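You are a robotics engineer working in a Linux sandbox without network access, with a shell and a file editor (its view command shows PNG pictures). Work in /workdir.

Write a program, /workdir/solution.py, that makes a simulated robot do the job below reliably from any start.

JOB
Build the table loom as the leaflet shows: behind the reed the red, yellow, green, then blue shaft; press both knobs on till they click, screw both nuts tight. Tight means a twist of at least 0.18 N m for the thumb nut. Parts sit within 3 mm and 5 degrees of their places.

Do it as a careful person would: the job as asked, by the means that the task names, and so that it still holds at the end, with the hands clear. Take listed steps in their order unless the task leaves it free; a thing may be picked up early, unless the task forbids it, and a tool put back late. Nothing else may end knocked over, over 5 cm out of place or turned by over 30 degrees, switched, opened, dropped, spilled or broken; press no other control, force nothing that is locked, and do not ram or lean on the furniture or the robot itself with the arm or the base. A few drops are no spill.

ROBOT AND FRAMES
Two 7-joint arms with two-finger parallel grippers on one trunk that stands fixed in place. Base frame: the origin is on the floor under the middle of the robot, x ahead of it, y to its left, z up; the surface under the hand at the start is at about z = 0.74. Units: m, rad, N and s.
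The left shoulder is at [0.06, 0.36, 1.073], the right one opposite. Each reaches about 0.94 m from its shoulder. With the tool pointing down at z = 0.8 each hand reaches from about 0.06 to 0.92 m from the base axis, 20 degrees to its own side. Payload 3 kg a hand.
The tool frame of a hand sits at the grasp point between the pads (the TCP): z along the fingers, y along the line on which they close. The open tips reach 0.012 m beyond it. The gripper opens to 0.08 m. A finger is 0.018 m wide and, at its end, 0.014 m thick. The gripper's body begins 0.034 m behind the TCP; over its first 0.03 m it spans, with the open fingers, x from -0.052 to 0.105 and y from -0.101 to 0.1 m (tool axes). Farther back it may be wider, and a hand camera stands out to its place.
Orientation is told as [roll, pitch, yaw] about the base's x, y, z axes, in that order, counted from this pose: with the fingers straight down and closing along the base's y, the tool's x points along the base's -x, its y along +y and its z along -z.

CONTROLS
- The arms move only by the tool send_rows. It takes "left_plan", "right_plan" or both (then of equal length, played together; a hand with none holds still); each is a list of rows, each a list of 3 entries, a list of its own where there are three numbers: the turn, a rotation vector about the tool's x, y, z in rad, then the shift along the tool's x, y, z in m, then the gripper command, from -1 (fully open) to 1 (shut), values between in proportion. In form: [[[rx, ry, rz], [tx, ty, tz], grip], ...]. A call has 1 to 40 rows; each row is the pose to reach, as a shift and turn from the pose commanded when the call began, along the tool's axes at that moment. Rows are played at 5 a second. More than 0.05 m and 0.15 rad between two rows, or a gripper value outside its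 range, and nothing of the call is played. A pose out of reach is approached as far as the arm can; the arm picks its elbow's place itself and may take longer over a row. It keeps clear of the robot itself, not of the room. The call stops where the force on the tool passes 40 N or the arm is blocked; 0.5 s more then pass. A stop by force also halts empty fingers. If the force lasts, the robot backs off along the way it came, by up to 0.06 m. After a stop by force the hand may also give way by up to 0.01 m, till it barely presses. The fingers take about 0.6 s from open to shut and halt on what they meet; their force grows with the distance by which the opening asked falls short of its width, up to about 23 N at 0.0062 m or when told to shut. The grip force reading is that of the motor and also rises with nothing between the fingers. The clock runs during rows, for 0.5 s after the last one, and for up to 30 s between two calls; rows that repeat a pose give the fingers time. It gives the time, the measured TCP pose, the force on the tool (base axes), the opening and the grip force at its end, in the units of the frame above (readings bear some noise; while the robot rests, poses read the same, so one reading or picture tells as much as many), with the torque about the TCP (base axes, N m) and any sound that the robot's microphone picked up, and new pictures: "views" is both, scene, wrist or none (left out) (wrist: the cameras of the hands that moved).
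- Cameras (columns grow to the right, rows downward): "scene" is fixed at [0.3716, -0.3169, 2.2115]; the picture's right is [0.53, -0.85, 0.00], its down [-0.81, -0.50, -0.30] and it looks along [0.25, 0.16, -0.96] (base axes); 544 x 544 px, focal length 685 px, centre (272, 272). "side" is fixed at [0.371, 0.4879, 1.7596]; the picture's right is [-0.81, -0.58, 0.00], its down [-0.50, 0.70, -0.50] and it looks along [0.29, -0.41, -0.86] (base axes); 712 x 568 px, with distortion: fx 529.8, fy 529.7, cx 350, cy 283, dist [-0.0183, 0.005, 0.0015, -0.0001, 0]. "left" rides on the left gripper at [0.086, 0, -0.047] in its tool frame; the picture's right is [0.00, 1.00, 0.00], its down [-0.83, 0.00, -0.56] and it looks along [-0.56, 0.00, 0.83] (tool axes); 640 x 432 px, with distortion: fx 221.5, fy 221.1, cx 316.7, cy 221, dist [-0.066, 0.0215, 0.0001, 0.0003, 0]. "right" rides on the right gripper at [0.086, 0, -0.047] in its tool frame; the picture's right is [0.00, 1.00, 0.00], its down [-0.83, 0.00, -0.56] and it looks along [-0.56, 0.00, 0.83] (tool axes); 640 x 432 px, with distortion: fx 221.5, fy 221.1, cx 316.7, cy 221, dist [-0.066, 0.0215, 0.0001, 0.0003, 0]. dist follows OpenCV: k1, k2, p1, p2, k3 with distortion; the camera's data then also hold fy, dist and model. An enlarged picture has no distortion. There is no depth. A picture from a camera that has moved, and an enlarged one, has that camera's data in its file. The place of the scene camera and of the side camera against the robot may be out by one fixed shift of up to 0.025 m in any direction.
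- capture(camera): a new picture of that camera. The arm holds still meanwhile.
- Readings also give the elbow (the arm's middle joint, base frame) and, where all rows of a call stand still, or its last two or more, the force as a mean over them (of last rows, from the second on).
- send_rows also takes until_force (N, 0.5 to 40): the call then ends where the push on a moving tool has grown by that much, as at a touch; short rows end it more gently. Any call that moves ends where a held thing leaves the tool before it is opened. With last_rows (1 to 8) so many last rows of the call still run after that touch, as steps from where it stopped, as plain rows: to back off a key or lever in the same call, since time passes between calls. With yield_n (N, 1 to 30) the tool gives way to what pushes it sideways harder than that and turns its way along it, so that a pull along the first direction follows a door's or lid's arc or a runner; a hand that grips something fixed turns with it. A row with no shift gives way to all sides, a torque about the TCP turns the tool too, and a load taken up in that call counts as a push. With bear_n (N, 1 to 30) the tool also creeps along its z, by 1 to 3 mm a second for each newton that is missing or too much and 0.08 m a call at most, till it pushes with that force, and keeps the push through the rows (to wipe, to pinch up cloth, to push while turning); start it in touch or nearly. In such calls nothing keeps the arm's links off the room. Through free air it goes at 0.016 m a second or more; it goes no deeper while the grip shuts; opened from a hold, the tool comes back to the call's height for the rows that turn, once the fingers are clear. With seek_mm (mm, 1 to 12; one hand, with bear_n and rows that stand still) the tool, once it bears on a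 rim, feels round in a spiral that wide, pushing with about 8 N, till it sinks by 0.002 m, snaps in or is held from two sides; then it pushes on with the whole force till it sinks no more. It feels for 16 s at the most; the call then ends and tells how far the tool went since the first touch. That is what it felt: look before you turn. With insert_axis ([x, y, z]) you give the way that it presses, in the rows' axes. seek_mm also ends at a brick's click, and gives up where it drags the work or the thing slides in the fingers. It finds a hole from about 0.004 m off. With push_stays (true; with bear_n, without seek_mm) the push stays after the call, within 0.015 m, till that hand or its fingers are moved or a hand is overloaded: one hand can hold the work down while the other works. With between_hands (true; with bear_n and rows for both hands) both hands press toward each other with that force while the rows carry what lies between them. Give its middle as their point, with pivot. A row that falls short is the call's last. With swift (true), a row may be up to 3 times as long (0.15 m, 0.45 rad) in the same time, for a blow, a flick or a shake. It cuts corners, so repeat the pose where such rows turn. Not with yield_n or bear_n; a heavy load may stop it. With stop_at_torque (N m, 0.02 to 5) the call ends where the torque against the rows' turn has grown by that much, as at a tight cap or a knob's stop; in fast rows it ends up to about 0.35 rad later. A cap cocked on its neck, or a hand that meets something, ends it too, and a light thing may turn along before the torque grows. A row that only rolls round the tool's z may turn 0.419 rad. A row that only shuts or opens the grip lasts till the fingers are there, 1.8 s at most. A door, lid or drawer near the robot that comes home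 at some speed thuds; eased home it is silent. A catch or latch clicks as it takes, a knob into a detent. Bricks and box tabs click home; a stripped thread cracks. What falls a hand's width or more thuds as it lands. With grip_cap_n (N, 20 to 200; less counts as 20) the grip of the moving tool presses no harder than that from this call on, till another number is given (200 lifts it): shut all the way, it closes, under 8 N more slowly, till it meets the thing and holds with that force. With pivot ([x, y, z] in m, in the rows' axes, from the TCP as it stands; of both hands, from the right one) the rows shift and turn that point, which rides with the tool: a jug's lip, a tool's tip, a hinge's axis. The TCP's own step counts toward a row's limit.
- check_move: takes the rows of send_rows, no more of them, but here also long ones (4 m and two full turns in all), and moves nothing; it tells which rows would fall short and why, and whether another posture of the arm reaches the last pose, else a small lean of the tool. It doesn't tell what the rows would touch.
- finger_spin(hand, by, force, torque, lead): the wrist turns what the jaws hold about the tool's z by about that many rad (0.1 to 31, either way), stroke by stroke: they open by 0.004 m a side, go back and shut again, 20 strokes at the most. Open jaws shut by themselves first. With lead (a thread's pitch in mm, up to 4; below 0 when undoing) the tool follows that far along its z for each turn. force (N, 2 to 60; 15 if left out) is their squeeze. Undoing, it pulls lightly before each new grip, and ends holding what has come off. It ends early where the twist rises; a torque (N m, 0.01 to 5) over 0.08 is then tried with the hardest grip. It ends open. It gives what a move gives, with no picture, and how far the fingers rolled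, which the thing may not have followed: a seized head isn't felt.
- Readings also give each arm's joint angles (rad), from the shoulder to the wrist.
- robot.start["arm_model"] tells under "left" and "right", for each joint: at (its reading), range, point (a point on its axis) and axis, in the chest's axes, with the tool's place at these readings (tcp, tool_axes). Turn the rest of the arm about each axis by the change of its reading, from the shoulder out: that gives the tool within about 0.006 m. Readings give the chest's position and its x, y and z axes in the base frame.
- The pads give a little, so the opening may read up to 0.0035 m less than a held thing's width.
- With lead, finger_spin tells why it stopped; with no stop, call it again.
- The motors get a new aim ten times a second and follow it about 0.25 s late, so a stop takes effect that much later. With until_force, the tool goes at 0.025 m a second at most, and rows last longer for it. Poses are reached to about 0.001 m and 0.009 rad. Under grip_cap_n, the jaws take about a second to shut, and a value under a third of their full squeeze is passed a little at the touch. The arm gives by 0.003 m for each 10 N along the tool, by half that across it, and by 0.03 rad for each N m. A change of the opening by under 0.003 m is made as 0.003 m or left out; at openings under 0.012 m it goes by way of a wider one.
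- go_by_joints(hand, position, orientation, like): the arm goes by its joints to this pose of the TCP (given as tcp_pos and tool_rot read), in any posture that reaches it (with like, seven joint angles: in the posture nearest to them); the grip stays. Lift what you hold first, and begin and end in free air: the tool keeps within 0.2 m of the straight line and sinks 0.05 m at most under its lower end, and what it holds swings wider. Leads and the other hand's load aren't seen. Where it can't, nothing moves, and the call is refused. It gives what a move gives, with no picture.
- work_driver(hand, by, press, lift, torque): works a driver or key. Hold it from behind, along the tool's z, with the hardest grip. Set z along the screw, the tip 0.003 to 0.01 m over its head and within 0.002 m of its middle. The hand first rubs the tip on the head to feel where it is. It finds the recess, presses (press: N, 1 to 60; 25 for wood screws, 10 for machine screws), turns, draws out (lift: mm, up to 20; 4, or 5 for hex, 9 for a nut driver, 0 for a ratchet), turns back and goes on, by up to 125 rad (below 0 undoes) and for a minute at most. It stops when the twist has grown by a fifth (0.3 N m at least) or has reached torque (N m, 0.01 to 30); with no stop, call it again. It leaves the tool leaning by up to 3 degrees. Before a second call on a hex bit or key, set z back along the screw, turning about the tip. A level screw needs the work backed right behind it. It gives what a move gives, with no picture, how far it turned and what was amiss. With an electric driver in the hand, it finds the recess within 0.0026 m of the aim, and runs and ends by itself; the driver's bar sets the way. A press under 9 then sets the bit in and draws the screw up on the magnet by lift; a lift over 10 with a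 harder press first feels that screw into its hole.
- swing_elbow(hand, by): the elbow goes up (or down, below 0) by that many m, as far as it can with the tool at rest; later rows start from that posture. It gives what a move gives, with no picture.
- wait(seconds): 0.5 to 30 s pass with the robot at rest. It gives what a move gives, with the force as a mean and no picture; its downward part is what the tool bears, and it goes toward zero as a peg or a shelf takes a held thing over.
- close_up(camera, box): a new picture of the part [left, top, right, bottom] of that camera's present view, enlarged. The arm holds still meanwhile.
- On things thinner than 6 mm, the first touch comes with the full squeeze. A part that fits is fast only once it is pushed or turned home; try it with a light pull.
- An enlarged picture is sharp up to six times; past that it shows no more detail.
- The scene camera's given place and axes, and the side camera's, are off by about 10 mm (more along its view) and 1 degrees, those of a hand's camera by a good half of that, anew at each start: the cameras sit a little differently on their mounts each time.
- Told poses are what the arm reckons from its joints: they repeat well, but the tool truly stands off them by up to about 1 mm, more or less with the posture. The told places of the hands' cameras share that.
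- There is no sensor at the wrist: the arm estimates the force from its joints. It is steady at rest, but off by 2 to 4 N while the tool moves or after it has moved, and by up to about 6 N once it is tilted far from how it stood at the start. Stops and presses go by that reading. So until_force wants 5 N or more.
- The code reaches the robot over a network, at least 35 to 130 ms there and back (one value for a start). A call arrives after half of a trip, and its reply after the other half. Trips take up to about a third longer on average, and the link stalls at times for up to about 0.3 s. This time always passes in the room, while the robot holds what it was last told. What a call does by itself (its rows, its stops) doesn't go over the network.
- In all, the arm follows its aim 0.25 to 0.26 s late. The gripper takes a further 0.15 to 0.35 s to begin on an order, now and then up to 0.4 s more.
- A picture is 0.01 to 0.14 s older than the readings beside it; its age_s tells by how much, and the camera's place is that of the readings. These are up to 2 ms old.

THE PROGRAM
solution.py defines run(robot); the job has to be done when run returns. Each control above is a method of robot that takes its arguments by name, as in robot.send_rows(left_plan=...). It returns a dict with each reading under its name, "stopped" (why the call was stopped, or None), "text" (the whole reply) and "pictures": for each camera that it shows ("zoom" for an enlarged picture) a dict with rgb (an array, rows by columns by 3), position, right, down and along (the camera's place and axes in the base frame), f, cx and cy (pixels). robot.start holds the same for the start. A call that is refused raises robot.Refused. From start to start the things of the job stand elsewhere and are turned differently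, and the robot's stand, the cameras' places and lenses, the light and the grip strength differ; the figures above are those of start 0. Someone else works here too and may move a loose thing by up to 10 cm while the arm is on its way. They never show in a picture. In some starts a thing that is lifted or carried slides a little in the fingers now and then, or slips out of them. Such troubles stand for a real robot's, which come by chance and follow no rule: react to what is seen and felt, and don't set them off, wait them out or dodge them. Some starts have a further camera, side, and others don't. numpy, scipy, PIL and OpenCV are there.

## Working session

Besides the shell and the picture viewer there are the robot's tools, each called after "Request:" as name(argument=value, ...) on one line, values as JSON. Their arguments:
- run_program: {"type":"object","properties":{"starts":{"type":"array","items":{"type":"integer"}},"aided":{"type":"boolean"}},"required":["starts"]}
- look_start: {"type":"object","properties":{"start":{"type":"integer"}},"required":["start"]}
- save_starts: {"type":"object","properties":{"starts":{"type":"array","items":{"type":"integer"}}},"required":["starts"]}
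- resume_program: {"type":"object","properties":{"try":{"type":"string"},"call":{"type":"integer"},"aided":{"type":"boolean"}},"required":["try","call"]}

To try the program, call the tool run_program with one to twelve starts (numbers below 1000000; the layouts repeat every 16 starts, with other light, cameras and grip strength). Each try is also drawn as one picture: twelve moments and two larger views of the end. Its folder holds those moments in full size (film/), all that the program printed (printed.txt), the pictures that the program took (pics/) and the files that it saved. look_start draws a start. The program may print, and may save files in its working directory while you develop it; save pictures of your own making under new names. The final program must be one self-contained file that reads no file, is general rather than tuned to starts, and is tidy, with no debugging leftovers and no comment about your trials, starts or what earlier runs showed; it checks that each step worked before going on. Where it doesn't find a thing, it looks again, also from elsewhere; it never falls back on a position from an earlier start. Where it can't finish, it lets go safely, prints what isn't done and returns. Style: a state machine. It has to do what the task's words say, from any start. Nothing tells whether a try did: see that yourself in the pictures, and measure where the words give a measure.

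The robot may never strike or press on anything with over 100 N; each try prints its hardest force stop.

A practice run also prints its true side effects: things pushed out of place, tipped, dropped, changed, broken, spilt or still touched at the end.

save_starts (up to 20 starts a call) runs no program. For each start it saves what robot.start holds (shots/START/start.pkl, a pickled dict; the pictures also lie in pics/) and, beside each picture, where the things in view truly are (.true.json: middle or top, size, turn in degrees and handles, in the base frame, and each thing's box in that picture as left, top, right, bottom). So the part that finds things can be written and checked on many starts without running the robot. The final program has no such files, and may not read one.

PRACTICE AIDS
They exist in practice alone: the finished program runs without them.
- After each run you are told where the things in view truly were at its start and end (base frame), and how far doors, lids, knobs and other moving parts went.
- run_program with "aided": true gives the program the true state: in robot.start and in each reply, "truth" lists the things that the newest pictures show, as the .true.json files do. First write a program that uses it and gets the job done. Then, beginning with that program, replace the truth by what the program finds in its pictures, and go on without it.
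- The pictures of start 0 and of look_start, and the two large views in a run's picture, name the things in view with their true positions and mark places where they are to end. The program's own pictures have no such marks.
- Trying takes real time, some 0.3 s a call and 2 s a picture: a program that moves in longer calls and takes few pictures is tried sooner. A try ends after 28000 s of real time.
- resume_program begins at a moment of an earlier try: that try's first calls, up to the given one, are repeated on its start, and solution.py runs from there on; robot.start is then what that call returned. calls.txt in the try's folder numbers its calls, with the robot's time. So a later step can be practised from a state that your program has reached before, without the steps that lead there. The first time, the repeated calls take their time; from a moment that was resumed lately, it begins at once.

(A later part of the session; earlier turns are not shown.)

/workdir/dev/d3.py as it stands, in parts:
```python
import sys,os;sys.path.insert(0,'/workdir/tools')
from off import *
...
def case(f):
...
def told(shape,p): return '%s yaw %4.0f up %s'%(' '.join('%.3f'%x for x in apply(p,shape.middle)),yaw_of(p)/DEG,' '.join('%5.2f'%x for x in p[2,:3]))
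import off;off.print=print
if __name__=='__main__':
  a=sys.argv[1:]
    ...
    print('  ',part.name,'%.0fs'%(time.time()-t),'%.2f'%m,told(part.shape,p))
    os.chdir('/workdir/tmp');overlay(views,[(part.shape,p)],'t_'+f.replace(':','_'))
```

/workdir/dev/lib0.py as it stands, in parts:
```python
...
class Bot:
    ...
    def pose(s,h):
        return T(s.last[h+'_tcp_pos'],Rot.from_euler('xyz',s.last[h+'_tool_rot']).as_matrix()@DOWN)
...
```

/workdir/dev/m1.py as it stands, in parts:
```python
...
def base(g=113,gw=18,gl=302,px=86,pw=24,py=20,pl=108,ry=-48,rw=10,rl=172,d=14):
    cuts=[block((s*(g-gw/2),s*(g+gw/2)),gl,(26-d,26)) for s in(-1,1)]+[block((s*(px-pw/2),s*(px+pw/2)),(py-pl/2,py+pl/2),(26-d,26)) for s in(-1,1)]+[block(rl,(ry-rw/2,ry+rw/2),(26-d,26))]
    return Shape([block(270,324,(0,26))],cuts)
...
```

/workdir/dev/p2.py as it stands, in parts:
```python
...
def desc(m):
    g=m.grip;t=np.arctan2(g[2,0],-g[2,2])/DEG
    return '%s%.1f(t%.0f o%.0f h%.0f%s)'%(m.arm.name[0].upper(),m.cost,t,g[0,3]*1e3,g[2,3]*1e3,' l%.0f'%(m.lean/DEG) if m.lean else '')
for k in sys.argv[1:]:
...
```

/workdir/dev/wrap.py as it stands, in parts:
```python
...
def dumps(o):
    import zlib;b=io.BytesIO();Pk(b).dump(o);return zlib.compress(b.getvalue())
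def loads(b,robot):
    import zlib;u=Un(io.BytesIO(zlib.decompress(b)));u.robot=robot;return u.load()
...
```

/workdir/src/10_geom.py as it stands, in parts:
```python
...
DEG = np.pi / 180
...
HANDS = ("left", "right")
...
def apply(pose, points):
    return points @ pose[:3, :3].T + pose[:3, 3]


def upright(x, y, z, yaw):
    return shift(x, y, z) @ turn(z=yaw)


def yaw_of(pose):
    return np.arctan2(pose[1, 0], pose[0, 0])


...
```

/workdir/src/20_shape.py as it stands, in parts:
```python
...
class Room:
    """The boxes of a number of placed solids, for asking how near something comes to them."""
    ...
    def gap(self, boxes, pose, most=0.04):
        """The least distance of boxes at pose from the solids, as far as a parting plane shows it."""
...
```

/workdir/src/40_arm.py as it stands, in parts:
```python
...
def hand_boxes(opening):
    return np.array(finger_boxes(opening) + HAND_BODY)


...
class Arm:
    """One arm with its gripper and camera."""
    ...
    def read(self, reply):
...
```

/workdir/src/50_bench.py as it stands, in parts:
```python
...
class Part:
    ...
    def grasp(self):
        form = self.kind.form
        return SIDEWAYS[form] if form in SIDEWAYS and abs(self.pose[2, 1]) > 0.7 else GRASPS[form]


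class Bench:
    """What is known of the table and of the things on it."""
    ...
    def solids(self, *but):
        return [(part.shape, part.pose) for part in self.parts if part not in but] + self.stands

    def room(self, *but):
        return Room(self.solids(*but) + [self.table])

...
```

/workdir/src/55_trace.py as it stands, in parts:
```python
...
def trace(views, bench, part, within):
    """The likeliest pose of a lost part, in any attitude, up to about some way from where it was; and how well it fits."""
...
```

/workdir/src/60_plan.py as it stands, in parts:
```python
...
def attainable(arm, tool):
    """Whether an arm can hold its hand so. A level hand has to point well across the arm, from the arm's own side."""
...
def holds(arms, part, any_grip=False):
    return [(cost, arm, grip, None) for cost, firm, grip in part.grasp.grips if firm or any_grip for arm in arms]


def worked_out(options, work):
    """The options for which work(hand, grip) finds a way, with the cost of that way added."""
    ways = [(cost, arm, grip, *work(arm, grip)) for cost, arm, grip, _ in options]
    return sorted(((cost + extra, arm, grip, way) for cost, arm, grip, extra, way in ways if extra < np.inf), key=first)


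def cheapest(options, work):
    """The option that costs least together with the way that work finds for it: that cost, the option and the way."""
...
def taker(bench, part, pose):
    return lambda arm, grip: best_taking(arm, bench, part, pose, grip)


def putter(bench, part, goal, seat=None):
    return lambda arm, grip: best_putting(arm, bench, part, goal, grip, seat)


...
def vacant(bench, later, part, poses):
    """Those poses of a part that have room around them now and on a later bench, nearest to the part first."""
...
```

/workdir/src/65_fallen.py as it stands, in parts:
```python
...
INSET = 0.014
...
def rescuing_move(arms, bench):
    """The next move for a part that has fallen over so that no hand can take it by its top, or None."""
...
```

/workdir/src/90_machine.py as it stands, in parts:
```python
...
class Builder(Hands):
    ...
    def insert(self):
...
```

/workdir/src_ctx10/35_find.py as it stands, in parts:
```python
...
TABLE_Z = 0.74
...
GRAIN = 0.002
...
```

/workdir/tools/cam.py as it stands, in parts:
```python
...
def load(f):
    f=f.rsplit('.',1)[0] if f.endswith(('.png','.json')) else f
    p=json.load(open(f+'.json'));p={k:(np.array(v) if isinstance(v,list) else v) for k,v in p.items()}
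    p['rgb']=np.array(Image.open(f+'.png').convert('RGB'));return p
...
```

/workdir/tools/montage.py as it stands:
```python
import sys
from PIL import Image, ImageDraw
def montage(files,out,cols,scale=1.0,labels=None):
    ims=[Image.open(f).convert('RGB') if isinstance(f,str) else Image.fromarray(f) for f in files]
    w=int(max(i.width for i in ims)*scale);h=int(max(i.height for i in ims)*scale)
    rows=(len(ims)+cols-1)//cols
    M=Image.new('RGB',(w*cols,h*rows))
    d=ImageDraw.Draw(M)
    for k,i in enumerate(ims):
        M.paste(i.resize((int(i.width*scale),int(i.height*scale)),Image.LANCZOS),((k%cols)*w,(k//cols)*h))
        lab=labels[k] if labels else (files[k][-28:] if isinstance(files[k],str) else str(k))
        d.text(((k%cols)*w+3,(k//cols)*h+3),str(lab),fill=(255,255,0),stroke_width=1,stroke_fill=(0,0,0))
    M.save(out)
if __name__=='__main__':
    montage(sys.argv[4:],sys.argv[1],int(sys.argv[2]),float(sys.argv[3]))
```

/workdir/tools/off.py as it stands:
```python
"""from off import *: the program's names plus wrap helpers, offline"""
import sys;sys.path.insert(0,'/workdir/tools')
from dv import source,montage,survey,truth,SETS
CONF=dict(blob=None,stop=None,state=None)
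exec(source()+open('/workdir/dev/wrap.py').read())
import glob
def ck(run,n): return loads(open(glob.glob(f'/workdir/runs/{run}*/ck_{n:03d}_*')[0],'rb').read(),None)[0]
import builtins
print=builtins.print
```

```bash
cd /workdir && cat > dev/r1.py <<'EOF'
"""offline rescue planning on the recorded drops: r1.py case..."""
import sys,os;sys.path.insert(0,'/workdir/tools');sys.path.insert(0,'/workdir/dev')
import off
from off import *
import d3
class R: start=pickle.load(open('/workdir/shots/0/start.pkl','rb'))
class PP: calls=0
off.P=PP
arms=[Arm(R,h) for h in HANDS];arms[0].other,arms[1].other=arms[::-1]
def desc(m):
    g=m.grip;t=np.arctan2(g[2,0],-g[2,2])/DEG
    return '%s%.1f(t%.0f o%.0f h%.0f%s)'%(m.arm.name[0].upper(),m.cost,t,g[0,3]*1e3,g[2,3]*1e3,' l%.0f'%(m.lean/DEG) if m.lean else '')
def found(f):
    fn='/workdir/tmp/rf_%s.pkl'%f.replace(':','_')
    if not os.path.exists(fn):
        part,views,bench=d3.case(f);os.chdir('/workdir/tmp')
        part.pose,m=trace(views,bench,part,.25)
        open(fn,'wb').write(dumps((part,bench)))
    part,bench=loads(open(fn,'rb').read(),None)
    for p in bench.parts: p.__dict__.pop('grasp',None)
    if bench.table[0].bounds[0,0]>bench.bounds[0,0]-.007: bench.table=Bench(bench.bounds,bench.base.pose).table
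    return part,bench
def picture(bench,name,extra=()):
    S=700;img=np.full((int(.75*S),int(1.5*S),3),255,np.uint8)
    px=lambda p:np.c_[(bench.bounds[1,1]+.03-p[:,1])*S,(1.15-p[:,0])*S].astype(np.int32)
    fr=cv2.resize((~bench.free).astype(np.uint8),None,fx=GRAIN*S,fy=GRAIN*S,interpolation=cv2.INTER_NEAREST)[::-1,::-1]
    x0,y0=px(bench.bounds[1:])[0];y0=max(y0,0);h,w=min(fr.shape[0],img.shape[0]-y0),min(fr.shape[1],img.shape[1]-x0)
    img[y0:y0+h,x0:x0+w][fr[:h,:w]>0]=(200,200,255)
    cv2.rectangle(img,tuple(map(int,px(bench.bounds[:1])[0])),tuple(map(int,px(bench.bounds[1:])[0])),(0,0,0))
    for (s,p),c in [(x,(90,90,90)) for x in bench.solids()]+list(extra):
        cv2.polylines(img,[cv2.convexHull(px(apply(p,s.corners)))],True,c)
    Image.fromarray(img).save('/workdir/tmp/%s.png'%name)
def rescue(part,bench,name):
    print('  ',part.name,d3.told(part.shape,part.pose),'bounds',np.round(bench.bounds*1e3).tolist());extra=[((part.shape,part.pose),(255,0,0))]
    for k in range(8):
        t=time.time();m=rescuing_move(arms,bench);t=time.time()-t
        if not m:
            c,o,w=cheapest(holds(arms,part),taker(bench,part,part.pose))
            print('   none %.0fs; take cost %.1f'%(t,c),o and (o[1].name,round(w[1]/DEG),round(w[2]*1e3)));break
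        m.part.pose=m.goal;extra.append(((m.part.shape,m.goal),(0,160,0)))
        print('   %.0fs'%t,type(m).__name__,m.part.name,desc(m) if isinstance(m,Move) else '','->',d3.told(m.part.shape,m.goal))
    picture(bench,name,extra)
if __name__=='__main__':
    for f in sys.argv[1:]:
        print(f);rescue(*found(f),'r_'+f.replace(':','_'))
EOF
export OMP_NUM_THREADS=1; (timeout 550 python dev/r1.py 046_start1013:789 046_start1012:1264 043_start1006:833 > tmp/ra.txt 2>&1 &) ; timeout 550 python dev/r1.py 046_start1011:498 041:11 041:08 041:16 > tmp/rb.txt 2>&1; sleep 5; cat tmp/ra.txt tmp/rb.txt
```

```text
046_start1013:789
   trace reed [(1.85, 0.85), (1.85, 0.85), (1.85, 0.85)] [ 906.6 -389.9  761.3] -90.53 [ -0.3 100.   -0.5]
   reed 0.907 -0.390 0.761 yaw  -91 up -0.00  1.00 -0.00 bounds [[516.0, -796.0], [996.0, 592.0]]
   pushing inf None None None
   none 4s; take cost inf None
046_start1012:1264
   trace reed [(1.86, 0.88), (1.86, 0.9), (1.86, 0.89)] [ 773.6 -442.3  761.1] 91.80 [  -0.4 -100.     1. ]
   reed 0.774 -0.442 0.761 yaw   92 up -0.00 -1.00  0.01 bounds [[516.0, -824.0], [996.0, 540.0]]
   pushing 10.61 ('right', 0.065, 1, 0) [ 783.6 -442.   761.1] 91.80
   4s Push reed  -> 0.784 -0.442 0.761 yaw   92 up -0.00 -1.00  0.01
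   pushing 10.52 ('right', 0.065, 1, 20) [ 793.6 -441.6  761.1] 91.80
   4s Push reed  -> 0.794 -0.442 0.761 yaw   92 up -0.00 -1.00  0.01
   pushing 11.21 ('right', 0.065, 1, 20) [ 803.6 -441.3  761.1] 91.80
   4s Push reed  -> 0.804 -0.441 0.761 yaw   92 up -0.00 -1.00  0.01
   pushing 11.93 ('right', 0.065, 1, 0) [ 813.5 -440.7  761.1] 95.55
   4s Push reed  -> 0.814 -0.441 0.761 yaw   96 up -0.00 -1.00  0.01
   pushing 12.06 ('right', 0.065, 1, 0) [ 823.5 -439.7  761.1] 95.55
   4s Push reed  -> 0.823 -0.440 0.761 yaw   96 up -0.00 -1.00  0.01
   pushing 12.35 ('right', 0.065, 1, 0) [ 833.5 -439.1  761.1] 91.80
   4s Push reed  -> 0.833 -0.439 0.761 yaw   92 up -0.00 -1.00  0.01
   pushing 12.49 ('right', 0.065, 1, 0) [ 843.5 -439.1  761.1] 88.05
   4s Push reed  -> 0.843 -0.439 0.761 yaw   88 up -0.00 -1.00  0.01
   pushing 12.55 ('right', 0.065, 1, 0) [ 853.5 -439.1  761.1] 91.80
   4s Push reed  -> 0.853 -0.439 0.761 yaw   92 up -0.00 -1.00  0.01
043_start1006:833
   trace reed [(2.36, 0.84), (2.36, 0.84), (2.36, 0.83)] [ 904.8 -339.1  760.2] -90.14 [  -0.3 -100.     1.1]
   reed 0.905 -0.339 0.760 yaw  -90 up -0.00 -1.00  0.01 bounds [[516.0, -724.0], [996.0, 636.0]]
   pushing inf None None None
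   none 5s; take cost inf None
046_start1011:498
   trace beam [(2.23, 0.78), (2.23, 0.78), (2.21, 0.81)] [753.8  92.2 746.7] -1.00 [ -0.  -99.9   3.4]
   beam 0.754 0.092 0.747 yaw   -1 up -0.00 -1.00  0.03 bounds [[516.0, -800.0], [996.0, 612.0]]
   none 1s; take cost inf None
041:11
   truth castle post [0.81, -0.484, 0.837] -125.0 0
   truth castle post [0.718, -0.709, 0.751] 24.0 90
   trace post [(1.49, 0.62), (0.95, 0.67), (0.95, 0.67)] [ 719.  -709.9  749.5] -46.24 [ -0.  100.   -0.5]
   post 0.719 -0.710 0.749 yaw  -46 up -0.00  1.00 -0.00 bounds [[516.0, -736.0], [996.0, 648.0]]
   none 1s; take cost 7.7 ('right', -8, 43)
041:08
   truth red heddle shaft [0.837, -0.339, 0.792] -90.0 52
   trace red shaft [(1.31, 0.51), (1.31, 0.51), (1.31, 0.51)] [ 837.7 -339.   790.6] 90.59 [ -1.  -78.7  61.6]
   red shaft 0.838 -0.339 0.791 yaw   91 up -0.01 -0.79  0.62 bounds [[516.0, -736.0], [996.0, 648.0]]
   pushing 31.77 ('right', 0.0, 1, 20) [ 837.8 -349.   790.6] 90.59
   7s Push red shaft  -> 0.838 -0.349 0.791 yaw   91 up -0.01 -0.79  0.62
   pushing 30.79 ('right', 0.0, 1, 20) [ 837.9 -359.   790.6] 90.59
   7s Push red shaft  -> 0.838 -0.359 0.791 yaw   91 up -0.01 -0.79  0.62
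   pushing 30.51 ('right', 0.0, 1, 20) [ 838.  -369.   790.6] 90.59
   7s Push red shaft  -> 0.838 -0.369 0.791 yaw   91 up -0.01 -0.79  0.62
   pushing 29.67 ('right', 0.0, 1, 20) [ 838.1 -379.   790.6] 90.59
   7s Push red shaft  -> 0.838 -0.379 0.791 yaw   91 up -0.01 -0.79  0.62
   pushing 28.79 ('right', 0.0, 1, 20) [ 838.2 -389.   790.6] 90.59
   7s Push red shaft  -> 0.838 -0.389 0.791 yaw   91 up -0.01 -0.79  0.62
   pushing 27.89 ('right', 0.0, 1, 20) [ 838.3 -399.   790.6] 90.59
   7s Push red shaft  -> 0.838 -0.399 0.791 yaw   91 up -0.01 -0.79  0.62
   pushing 27.03 ('right', 0.0, 1, 20) [ 838.4 -409.   790.6] 90.59
   7s Push red shaft  -> 0.838 -0.409 0.791 yaw   91 up -0.01 -0.79  0.62
   pushing 26.00 ('right', 0.0, 4, 0) [ 838.8 -449.   790.6] 90.59
   7s Push red shaft  -> 0.839 -0.449 0.791 yaw   91 up -0.01 -0.79  0.62
041:16
   truth reed cap [0.788, 0.216, 0.751] -7.0 90
   trace reed cap [(1.43, 0.85), (1.42, 0.86), (1.38, 0.82)] [787.6 215.7 750.2] -6.38 [   0.1 -100.     1.8]
   reed cap 0.788 0.216 0.750 yaw   -6 up  0.00 -1.00  0.02 bounds [[516.0, -736.0], [996.0, 648.0]]
   none 0s; take cost inf None
```

```bash
cd /workdir && python tools/montage.py tmp/m.png 2 0.75 tmp/r_046_start1013_789.png tmp/r_046_start1012_1264.png tmp/r_043_start1006_833.png tmp/r_046_start1011_498.png tmp/r_041_08.png tmp/r_041_16.png
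```

```text
(no output)
```

View /workdir/tmp/m.png

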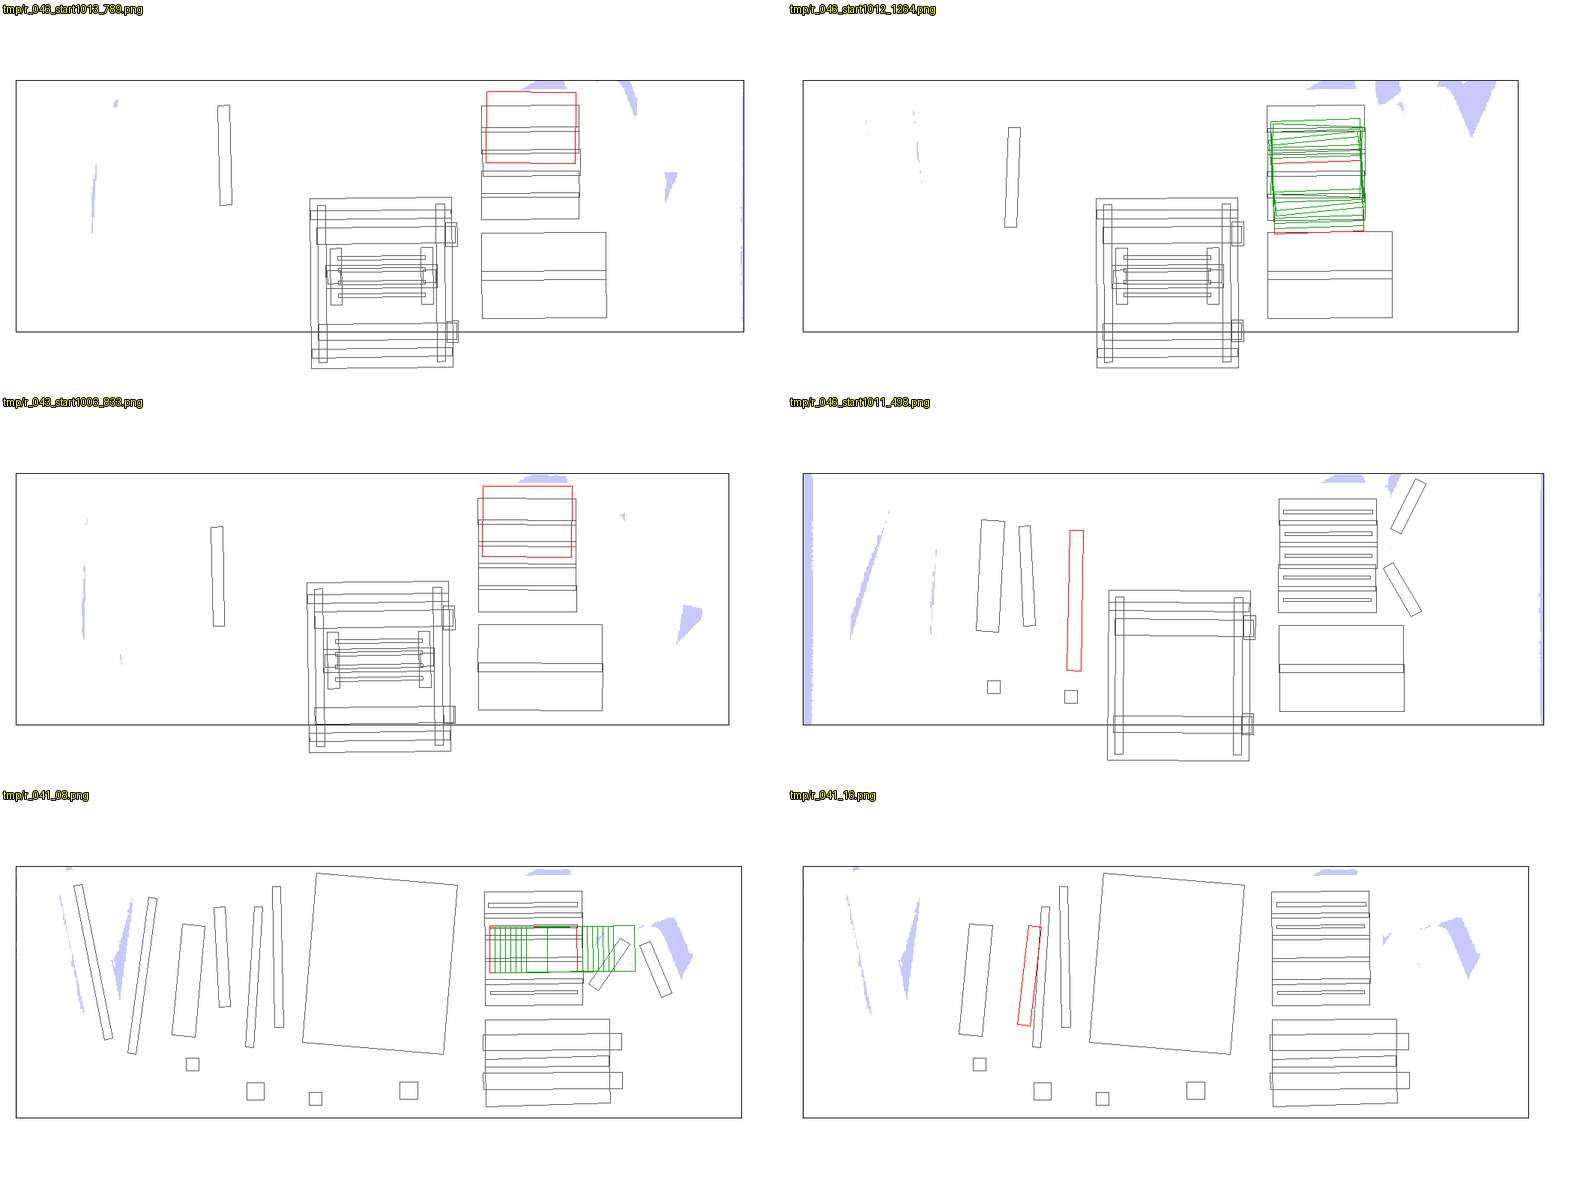

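```bash
cd /workdir && cat > dev/r2.py <<'EOF'
import sys;sys.path.insert(0,'/workdir/dev')
from r1 import *
part,bench=found(sys.argv[1])
print(len(part.grasp.grips),part.grasp.width)
tk=worked_out(holds(arms,part,any_grip=True),taker(bench,part,part.pose));print('takings',len(tk),[round(t[0],1) for t in tk[:10]])
if not tk:
    for c,f,grip in part.grasp.grips[:8]:
        tool=part.pose@grip;print(np.round(tool[:3,3],4),np.round(tool[:3,2],2),[ (attainable(a,tool),round(bench.room(part).gap(hand_boxes(part.grasp.width+.007),tool),4),round(Room([(part.shape,part.pose)]).gap(hand_boxes(part.grasp.width+.007),tool),4)) for a in arms])
(front, right), (_, left) = bench.bounds
spots = [upright(front + INSET, y, TABLE_Z, yaw) for y in np.arange(right + 0.15, left - 0.15, 0.05) for yaw in np.arange(0, 2*np.pi, 15 * DEG)]
n=0
for spot in vacant(bench,bench,part,spots):
    n+=1
    cost, option, goal = cheapest(tk, putter(bench, part, spot))
    if option: print(np.round(spot[:2,3],2),round(yaw_of(spot)/DEG),round(cost,1),option[1].name)
print(n,'vacant')
EOF
export OMP_NUM_THREADS=1; python dev/r2.py 046_start1011:498 | head -60; cat src/20_shape.py | sed -n 1,200p | grep -n "def \|class "
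```

```text
728 0.026000000000000002
takings 14 [np.float64(4.9), np.float64(5.1), np.float64(5.9), np.float64(6.2), np.float64(6.8), np.float64(7.0), np.float64(9.7), np.float64(10.0), np.float64(10.6), np.float64(10.7)]
[0.5 0.1] -165 16.5 left
[0.5 0.1] -150 12.6 left
[0.5 0.3] -165 16.5 left
[0.5 0.3] -150 12.6 left
[0.5 0.3] -135 9.3 left
[0.5 0.3] -120 13.4 left
[0.5 0.3] -165 16.5 left
[0.5 0.3] -150 12.6 left
[0.5 0.3] -135 9.3 left
[0.5 0.3] -120 11.5 left
[0.5 0.4] -165 16.5 left
[0.5 0.4] -150 12.6 left
[0.5 0.4] -135 9.3 left
[0.5 0.4] -120 11.5 left
[0.5 0.5] -165 16.5 left
[0.5 0.5] -150 12.6 left
[0.5 0.5] -135 9.3 left
[0.5 0.5] -120 11.5 left
118 vacant
3:def block(x, y, z):
9:def rod(axis, span, diameter, at=(0, 0, 0)):
14:def along_edge(a, b):
22:def round_rim(axis, level, radius, at):
29:class Solid:
32:    def __init__(self, boxes, rods=()):
40:    def depth(self, eye, points, swell=-0.00015):
59:    def hides(self, eye, points, swell=-0.00015):
64:class Shape(Solid):
67:    def __init__(self, blocks=(), cuts=(), rods=(), holes=(), patches=(), plain=False):
83:    def _carve(blocks, cuts, edges):
88:        def inside(boxes):
119:    def outline(self, eye):
139:class Group:
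142:    def __init__(self, members):
146:    def outline(self, eye):
151:    def hides(self, eye, points):
156:def screened(eye, points, solids):
165:class Room:
168:    def __init__(self, solids):
173:    def gap(self, boxes, pose, most=0.04):
```

```bash
cd /workdir && ls runs | tail -25; grep -v "^\[" runs/042*/log.txt | tail -40; echo; grep -v "^\[" runs/048*/log.txt | tail -50; ls dev
```

```text
034_start1
035_start1000
035_start1001
035_start1002
035_start1003
037_start1003
038_start1003
039_start1002
040_start1004
041_start1005
042_start1005
043_start1006
043_start1007
044_start1008
044_start1009
044_start1010
044_start1011
045_start1008
045_start1010
046_start1010
046_start1011
046_start1012
046_start1013
047_start1
048_start1
stile -1 90 45 2.6031532079954363
stile -1 -90 -45 inf
stile 1 90 45 1.806215501736398
stile 1 -90 -45 inf
heddle stopped in row 5 (right hand): the force on the tool changed by as much as was asked; the commanded pose now lies on the row's line, as far along as the tool got [ -0.3   0.1 -13.   -2.4   0.6   2.1] [-1.  -2.8 -0.3]
   heddle

FOUND 0.73 0.595 -0.621 0.743 yaw  -93 up -0.00 -1.00 -0.02
   found
touch stopped in row 9 (right hand): the force on the tool changed by as much as was asked; the commanded pose now lies on the row's line, as far along as the tool got dz -1.8 [-0.1 -1.1  0.4]
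DRAG yellow shaft 0 -0.04 0 N 8 tilt 0 None force [-1.3  2.3  6.1] tq [ 0.1  0.1 -0. ] end [-0.1  0.2  0.3  0.   0.   1. ]
   trace yellow shaft [(1.82, 0.6), (1.89, 0.56), (1.64, 0.58)]
FOUND 0.56 0.597 -0.638 0.742 yaw  -93 up  0.00 -1.00 -0.00
   found
SLIP mm [ 2.1 23.4 -1.1] yaw -0
touch stopped in row 9 (right hand): the force on the tool changed by as much as was asked; the commanded pose now lies on the row's line, as far along as the tool got dz -1.1 [0.2 0.4 0.6]
DRAG yellow shaft 0 0 40 N 8 tilt 0 None force [-1.4  0.7  7.8] tq [ 0.1  0.1 -0.2] end [0.5 0.2 0.1 0.  0.  5.2]
   trace yellow shaft [(1.99, 0.58), (1.99, 0.58), (2.03, 0.58)]
FOUND 0.58 0.594 -0.640 0.745 yaw   92 up  0.01  1.00 -0.04
   found
SLIP mm [-3.2 -2.7  2.7] yaw -35
touch stopped in row 10 (right hand): the force on the tool changed by as much as was asked; the commanded pose now lies on the row's line, as far along as the tool got dz -3.6 [-0.7  0.9  2.4]
DRAG yellow shaft 0 0 -40 N 16 tilt 0 None force [-3.1 -0.2 18.4] tq [0.1 0.1 0.1] end [-2.6  0.3  0.2 -0.  -9.  -7.4]
   trace yellow shaft [(2.04, 0.56), (1.95, 0.63), (2.03, 0.7)]
FOUND 0.56 0.596 -0.637 0.746 yaw  -95 up -0.00 -1.00 -0.05
   found
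SLIP mm [2.7 3.7 1.5] yaw 34
touch stopped in row 10 (right hand): the force on the tool changed by as much as was asked; the commanded pose now lies on the row's line, as far along as the tool got dz -5.2 [ 0.3 -0.8  0.5]
DRAG yellow shaft 0 0.04 40 N 8 tilt 0 None force [ 1.5 -1.8  6.9] tq [ 0.3 -0.  -0.1] end [-0.1 -1.1  0.3  2.  -2.   1.2]
   trace yellow shaft [(1.82, 0.62), (1.8, 0.76), (1.78, 0.58)]
FOUND 0.62 0.594 -0.618 0.746 yaw   94 up -0.01  1.00 -0.05
   found
SLIP mm [ -2.7 -21.6  -0.1] yaw -31
touch stopped in row 10 (right hand): the force on the tool changed by as much as was asked; the commanded pose now lies on the row's line, as far along as the tool got dz -5.1 [-0.5 -0.2 -0.5]
DRAG yellow shaft 0 -0.04 -40 N 8 tilt 0 None force [-1.6  3.4  8.8] tq [ 0.   0.2 -0.1] end [ 1.2  0.9  0.3  0.  -4.   0.1]
   trace yellow shaft [(1.93, 0.66), (1.99, 0.65), (1.99, 0.58)]
FOUND 0.65 0.597 -0.634 0.745 yaw  -98 up -0.01 -1.00 -0.04
   found
SLIP mm [ 3.1 24.7 -1.1] yaw 28
touch stopped in row 9 (right hand): the force on the tool changed by as much as was asked; the commanded pose now lies on the row's line, as far along as the tool got dz -1.1 [-1.3 -0.5  1.3]
DRAG yellow shaft 0.03 0 0 N 8 tilt 30 None force [-7.6  0.7 15.9] tq [-0.1 -0.2  0.1] end [ 2.8 -2.   2.  -0.7 -0.6  1.2]
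   trace yellow shaft [(2.02, 0.54), (2.03, 0.48), (1.95, 0.6)]
FOUND 0.48 0.621 -0.635 0.748 yaw  -99 up  0.00 -1.00 -0.08
   found
SLIP mm [-5.5 -1.7  3. ] yaw -1
touch stopped in row 9 (right hand): the force on the tool changed by as much as was asked; the commanded pose now lies on the row's line, as far along as the tool got dz -4.1 [-0.6  0.3  0.7]
DRAG yellow shaft -0.03 0 0 N 8 tilt 30 None force [1.  0.  7.4] tq [ 0.1 -0.1 -0.1] end [-0.7  0.7 -0.  -3.1 -0.6  5.4]
   trace yellow shaft [(2.03, 0.51), (1.96, 0.62), (2.07, 0.47)]
FOUND 0.47 0.603 -0.635 0.747 yaw  -99 up  0.01 -1.00 -0.06
   found
SLIP mm [11.6  0.6 -1.1] yaw -0
touch stopped in row 9 (right hand): the force on the tool changed by as much as was asked; the commanded pose now lies on the row's line, as far along as the tool got dz -3.0 [-0.6  0.4  0.4]
DRAG yellow shaft 0 0.03 0 N 8 tilt 30 None force [-0.7 -4.2  9.8] tq [ 0.1 -0.2 -0.1] end [ 0.7 -1.7  0.6  2.8 -8.6 -1.3]
   trace yellow shaft [(1.75, 0.62), (1.8, 0.51), (1.7, 0.59)]
FOUND 0.51 0.601 -0.620 0.747 yaw  -99 up  0.01 -1.00 -0.06
   found
SLIP mm [ -1.6 -14.9  -0. ] yaw 0
c1.py
c2.py
c3.py
c4.py
c5.py
c6.py
c7.py
c8.py
d0.py
d1.py
d2.py
d3.py
e1.py
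e2.py
e3.py
e4.py
f1.py
f2.py
f3.py
f4.py
j1.py
j2.py
j3.py
l1.py
lib0.py
m1.py
m2.py
m3.py
m4.py
p1.py
p2.py
r1.py
r2.py
s1.py
t.py
w1.py
w2.py
w3.py
wrap.py
x1.py
x2.py
x3.py
x4.py
x5.py
x_drag.py
x_drop.py
x_heddle.py
x_lay.py
x_level.py
x_slip.py
x_w.py
```

```bash
cd /workdir && for f in runs/0{35,37,38,39,40,43,44,45,46}*/; do echo "== $f"; (cat $f/log.txt 2>/dev/null || cat $f/printed.txt) | grep -n -A7 -B3 "left the tool" | grep -v "TEXT\|^--" | cut -c1-170 | head -40; done; grep -h "  take " runs/046_start1010/log.txt | cut -c1-60
```

```text
== runs/035_start1000/
== runs/035_start1001/
108-   host 0.89 [ 0.   0.3 -0.2  5.  -1.1 -0.4]
109-   aim
110-   goal [ 0.3 -0.   0.  -0.   0.   0.9]
112-[45] insert c226 t392 
113-Setback: the warp roller has slipped out of the fingers
114-[46] recover c227 t394 
115-[47] choose c230 t400 
116-[48] search c230 t400 
117-   search False
118-   stock ['warp roller']
== runs/035_start1002/
397-[127] take c562 t796 
398-   take 5.70 [-0.2 -0.1 -0.5 -1.5  4.9 -3. ]
399-[128] carry c565 t802 
401-Setback: the yellow shaft has slipped out of the fingers
402-[129] recover c566 t804 
403-[130] choose c568 t810 
404-[131] search c568 t810 
405-   search True
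406-[132] choose c574 t824 
407-[133] sight c574 t824 yellow shaft r
485-[158] take c683 t965 
486-   take 43.60 [-0.3  0.5 -0.  -2.1 -0.4 -2.3]
487-[159] carry c686 t972 
489-Setback: the castle top has slipped out of the fingers
490-[160] recover c688 t975 
491-[161] choose c690 t980 
492-[162] search c690 t980 
493-   search True
494-[163] choose c696 t994 
495-[164] sight c696 t994 castle top l
== runs/035_start1003/
== runs/037_start1003/
== runs/038_start1003/
== runs/039_start1002/
612-   base 0.88 [ 0.1 -0.1  0.6  0.   0.  -0. ]
613-   aim
614-   goal [ 0.  0.  0.  0.  0. -0.]
616-Setback: the reed has slipped out of the fingers
617-[193] recover c845 t1553 
618-[194] check c847 t1559 
619-   examine reed 0.61 [ 0.3  0.3 -0.  -1.8  4.5  0.4]
620-[195] choose c850 t1559 
621-[196] sight c850 t1559 reed cap l
622-   sight 0.80 [ 0.4  0.4 -1.3 -0.   0.6  0.2]
== runs/040_start1004/
156-[56] take c261 t430 
157-   take 32.60 False [ 0.4  0.4 -0.4 -5.  -2.  -0.6] [-1.4  0.3 -0.1]
158-[57] carry c264 t436 
160-Setback: the knob has slipped out of the fingers
161-[58] recover c266 t440 
162-[59] choose c268 t444 
163-[60] search c268 t444 
164-   search True
165-[61] choose c275 t459 
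166-[62] sight c275 t459 cloth knob r
355-[118] take c522 t756 
356-   take 5.80 False [-0.8  0.6 -0.4  2.2 -1.4 -2.2] [ 0.4 -1.1  2.4]
357-[119] carry c525 t763 
359-Setback: the yellow shaft has slipped out of the fingers
360-[120] recover c527 t765 
361-[121] choose c529 t771 
362-[122] search c529 t771 
363-   search False
364-   stock ['yellow shaft']
365-Setback: no yellow shaft is in sight
== runs/043_start1006/
== runs/043_start1007/
== runs/044_start1008/
== runs/044_start1009/
69-[29] take c163 t286 
70-   take 16.00 False [-0.  -0.4 -0.6 -1.4 -0.8  1.1] [-0.1  0.5  0.5]
71-[30] carry c166 t293 
73-Setback: the side has slipped out of the fingers
74-[31] recover c167 t294 
75-[32] choose c169 t299 
76-[33] search c169 t299 
77-   around
78-   search []
79-[34] choose c182 t333 
== runs/044_start1010/
== runs/044_start1011/
== runs/045_start1008/
== runs/045_start1010/
== runs/046_start1010/
== runs/046_start1011/
305-[94] take c484 t766 
306-   take 16.00 [-0.2  0.2  0.  -2.6 -1.9 -2.8] [-0.3  2.2  1. ]
307-[95] carry c487 t771 
309-Setback: the beam has slipped out of the fingers
310-[96] recover c489 t774 
311-[97] choose c491 t781 
312-[98] search c491 t781 
313-   around
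314-   search []
315-[99] choose c504 t814 
== runs/046_start1012/
== runs/046_start1013/
540-[162] take c776 t1402 
541-   take 11.30 [  0.6   1.5  -0.1 -11.2  -1.9   4.2] [-2.5  1.   2. ]
542-[163] carry c779 t1407 
544-Setback: the reed has slipped out of the fingers
545-[164] recover c780 t1409 
546-[165] choose c782 t1414 
547-[166] search c782 t1414 
548-   around
549-   search ['reed']
550-   stock ['reed']
   take 36.60 [-0.4 -0.2 -0.2  0.5  1.9  0.8] [ 0.1  1.8 -1.
   take 36.60 [-1.1  0.1  0.5  1.1  5.   1.4] [ 1.4 -0.2  0.
   take 16.00 [ 1.1 -0.4  0.2  0.8  0.3 -1.5] [0.5 2.7 0.7]
   take 16.00 [-0.8 -0.3 -0.4  0.4 -2.5  0.2] [2.2 0.7 1.3]
   take 30.20 [-0.3 -0.6  0.7  1.1  8.5  0.9] [-0.1  2.4 -1.
   take 30.20 [ 0.6 -0.   0.6  2.   5.  -3.2] [-0.7  0.5 -0.
   take 33.00 [ 0.6  0.5  0.6  2.3 -0.4 -0.3] [-0.1  2.3 -2.
   take 33.40 [0.1 0.8 0.  2.  1.9 0. ] [-1.5  1.1 -3.3]
   take 16.00 [-0.4  0.1 -0.1 -6.6  3.  -0.6] [-0.1  1.  -1.
   take 16.00 [-0.6 -0.1 -0.2  6.7  3.  -3.6] [1.6 2.2 0.8]
   take 22.00 [ 0.   0.  -0.3  1.2  0.6  2.8] [ 1.1  0.5 -1.
   take 22.00 [ 0.2 -0.1 -0.6  2.   1.8  4.9] [-0.3  2.6  0.
   take 5.90 [ 0.4  1.   0.3 -7.1  2.1  0.1] [-2.3  1.9  0.4
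   take 5.80 [ 0.7 -0.2 -0.   4.6  3.9  0.7] [0.7 1.9 0.3]
   take 7.80 [  0.6   1.1  -0.1 -14.1  -3.7   2.1] [-1.5  1.
   take 6.00 [ 0.  -0.4  0.2  0.8  5.4  0.4] [ 1.   0.5 -0.5
   take 43.70 [ 0.1  0.3 -0.1  4.1  3.9  2.4] [2.3 1.2 2.1]
   take 24.80 [-0.   0.3 -0.5 -5.  -2.   0.4] [ 3.4 -0.2  1.
   take 25.20 [ 0.8 -0.6 -0.3 -5.   2.   3.8] [1.4 1.7 1.6]
   take 0.00 [-0.1 -1.   0.1  5.   3.  -2.2] [ 0.5  1.3 -1.3
   take 25.10 [-0.  -0.6  0.3 -0.   2.  -5.4] [ 0.8  1.2 -1.
   take 11.60 [-0.3  1.4 -0.3 -8.4 -0.4 -1.9] [-2.8  3.9  0.
   take 21.40 [-0.   0.6 -0.1 -5.2  1.6  1.8] [2.8 0.3 0.8]
```

```bash
cd /workdir && cat dev/x_level.py; grep -v "^\[" runs/047*/log.txt | tail -30; cat dev/x_heddle.py; cat dev/x_slip.py
```

```text
def run(robot):
    import time
    h=Hands(robot);res=[]
    for arm in h.arms: arm.go(arm.home)
    shown=0
    for arm in h.arms:
        for side in (1,-1):
            for az in (-60,-30,0,30,60):
                line=''
                for y in np.arange(-0.15,0.86,0.1)*arm.sign:
                    tool=upright(0.49,y,0.745,az*DEG)@turn(y=-90*DEG)@tool_at((0,0,0),side*90*DEG)
                    back=backed(tool,0.07);high=raised(back,0.2)
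                    way=arm.through(arm.pose,[high,back,tool,raised(tool,0.03),raised(tool,0.25),tool_at((0.6,0.15*arm.sign,1.1),-90*DEG*arm.sign)],step=0.2,swing=0.25)
                    arm.aim=arm.pose
                    t=time.time()
                    try: r=robot.check_move(**arm.plan(way))['text']
                    except robot.Refused as e: r='REFUSED '+str(e)
                    res.append((arm.name,side,az,y,len(way),arm.winding(tool)[0]/DEG,r))
                    if shown<3: _print(r,time.time()-t);shown+=1
    pickle.dump(res,open('level.pkl','wb'))
def _choose(self):
    bench=self.bench;arm=self.arms[1]
    def truth_of(name):
        t=P.last.get('truth') or []
        return [(x['name'],x['centre'],x['yaw'],x['tilt']) for x in (t['things'] if isinstance(t,dict) else t) if name.split()[-1] in x['name']]
    front=min((p for p in bench.parts if p.kind.form=='shaft'),key=lambda p:p.pose[0,3])
    best=None
    for sx in (-1,1):
        for yaw in (90,-90):
            for tilt in (45,-45):
                tool=front.pose@tool_at((sx*.07675,0,.062),yaw*DEG,tilt*DEG)
                if tool[0,2]>0.3:
                    c=strain(arm,bench.room(),[tool,backed(tool,.03)],.0125+.010);print('stile',sx,yaw,tilt,c)
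                    if not best or c<best[0]: best=c,tool
    if best[0]==np.inf: raise Stop
    tool=best[1]
    arm.opening=.0225
    self.travel(arm,backed(tool,.05));arm.go(backed(tool,.025),step=.01)
    st=arm.close_in(tool,6);print('heddle',st,six(inverse(tool)@arm.pose),arm.force)
    v=[arm.look(apply(front.pose,front.shape.corners))];print(truth_of('shaft'))
    if not st:
        arm.jaws(SHUT);print('width',arm.width*1e3);v.append(arm.look(apply(front.pose,front.shape.corners)))
        arm.go(raised(arm.pose,.04),step=.008);v.append(arm.look(apply(front.pose,front.shape.corners)));print(truth_of('shaft'))
    note('heddle',v,[(front.shape,front.pose)])
    raise Stop
Builder.choose=_choose
_search=Builder.search
def _s(self):
    part=self.lost
    if sum('is in sight' in s for s in self.setbacks)>=1: raise Stop
    if part and part is not self.bench.base and self.setbacks:
        views=self.look_around(part.pose[:3,3])
        open('drop_%03d.pkl'%P.calls,'wb').write(dumps((part.name,self.bench.parts.index(part),part.pose,views,self.bench,P.last.get('truth'))))
        note('around',views,[(part.shape,part.pose)])
    return _search(self)
Builder.search=_s
_choose=Builder.choose
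def _c(self):
    if P.calls>1900: raise Stop
    return _choose(self)
Builder.choose=_cgrep: runs/047*/log.txt: No such file or directory
```

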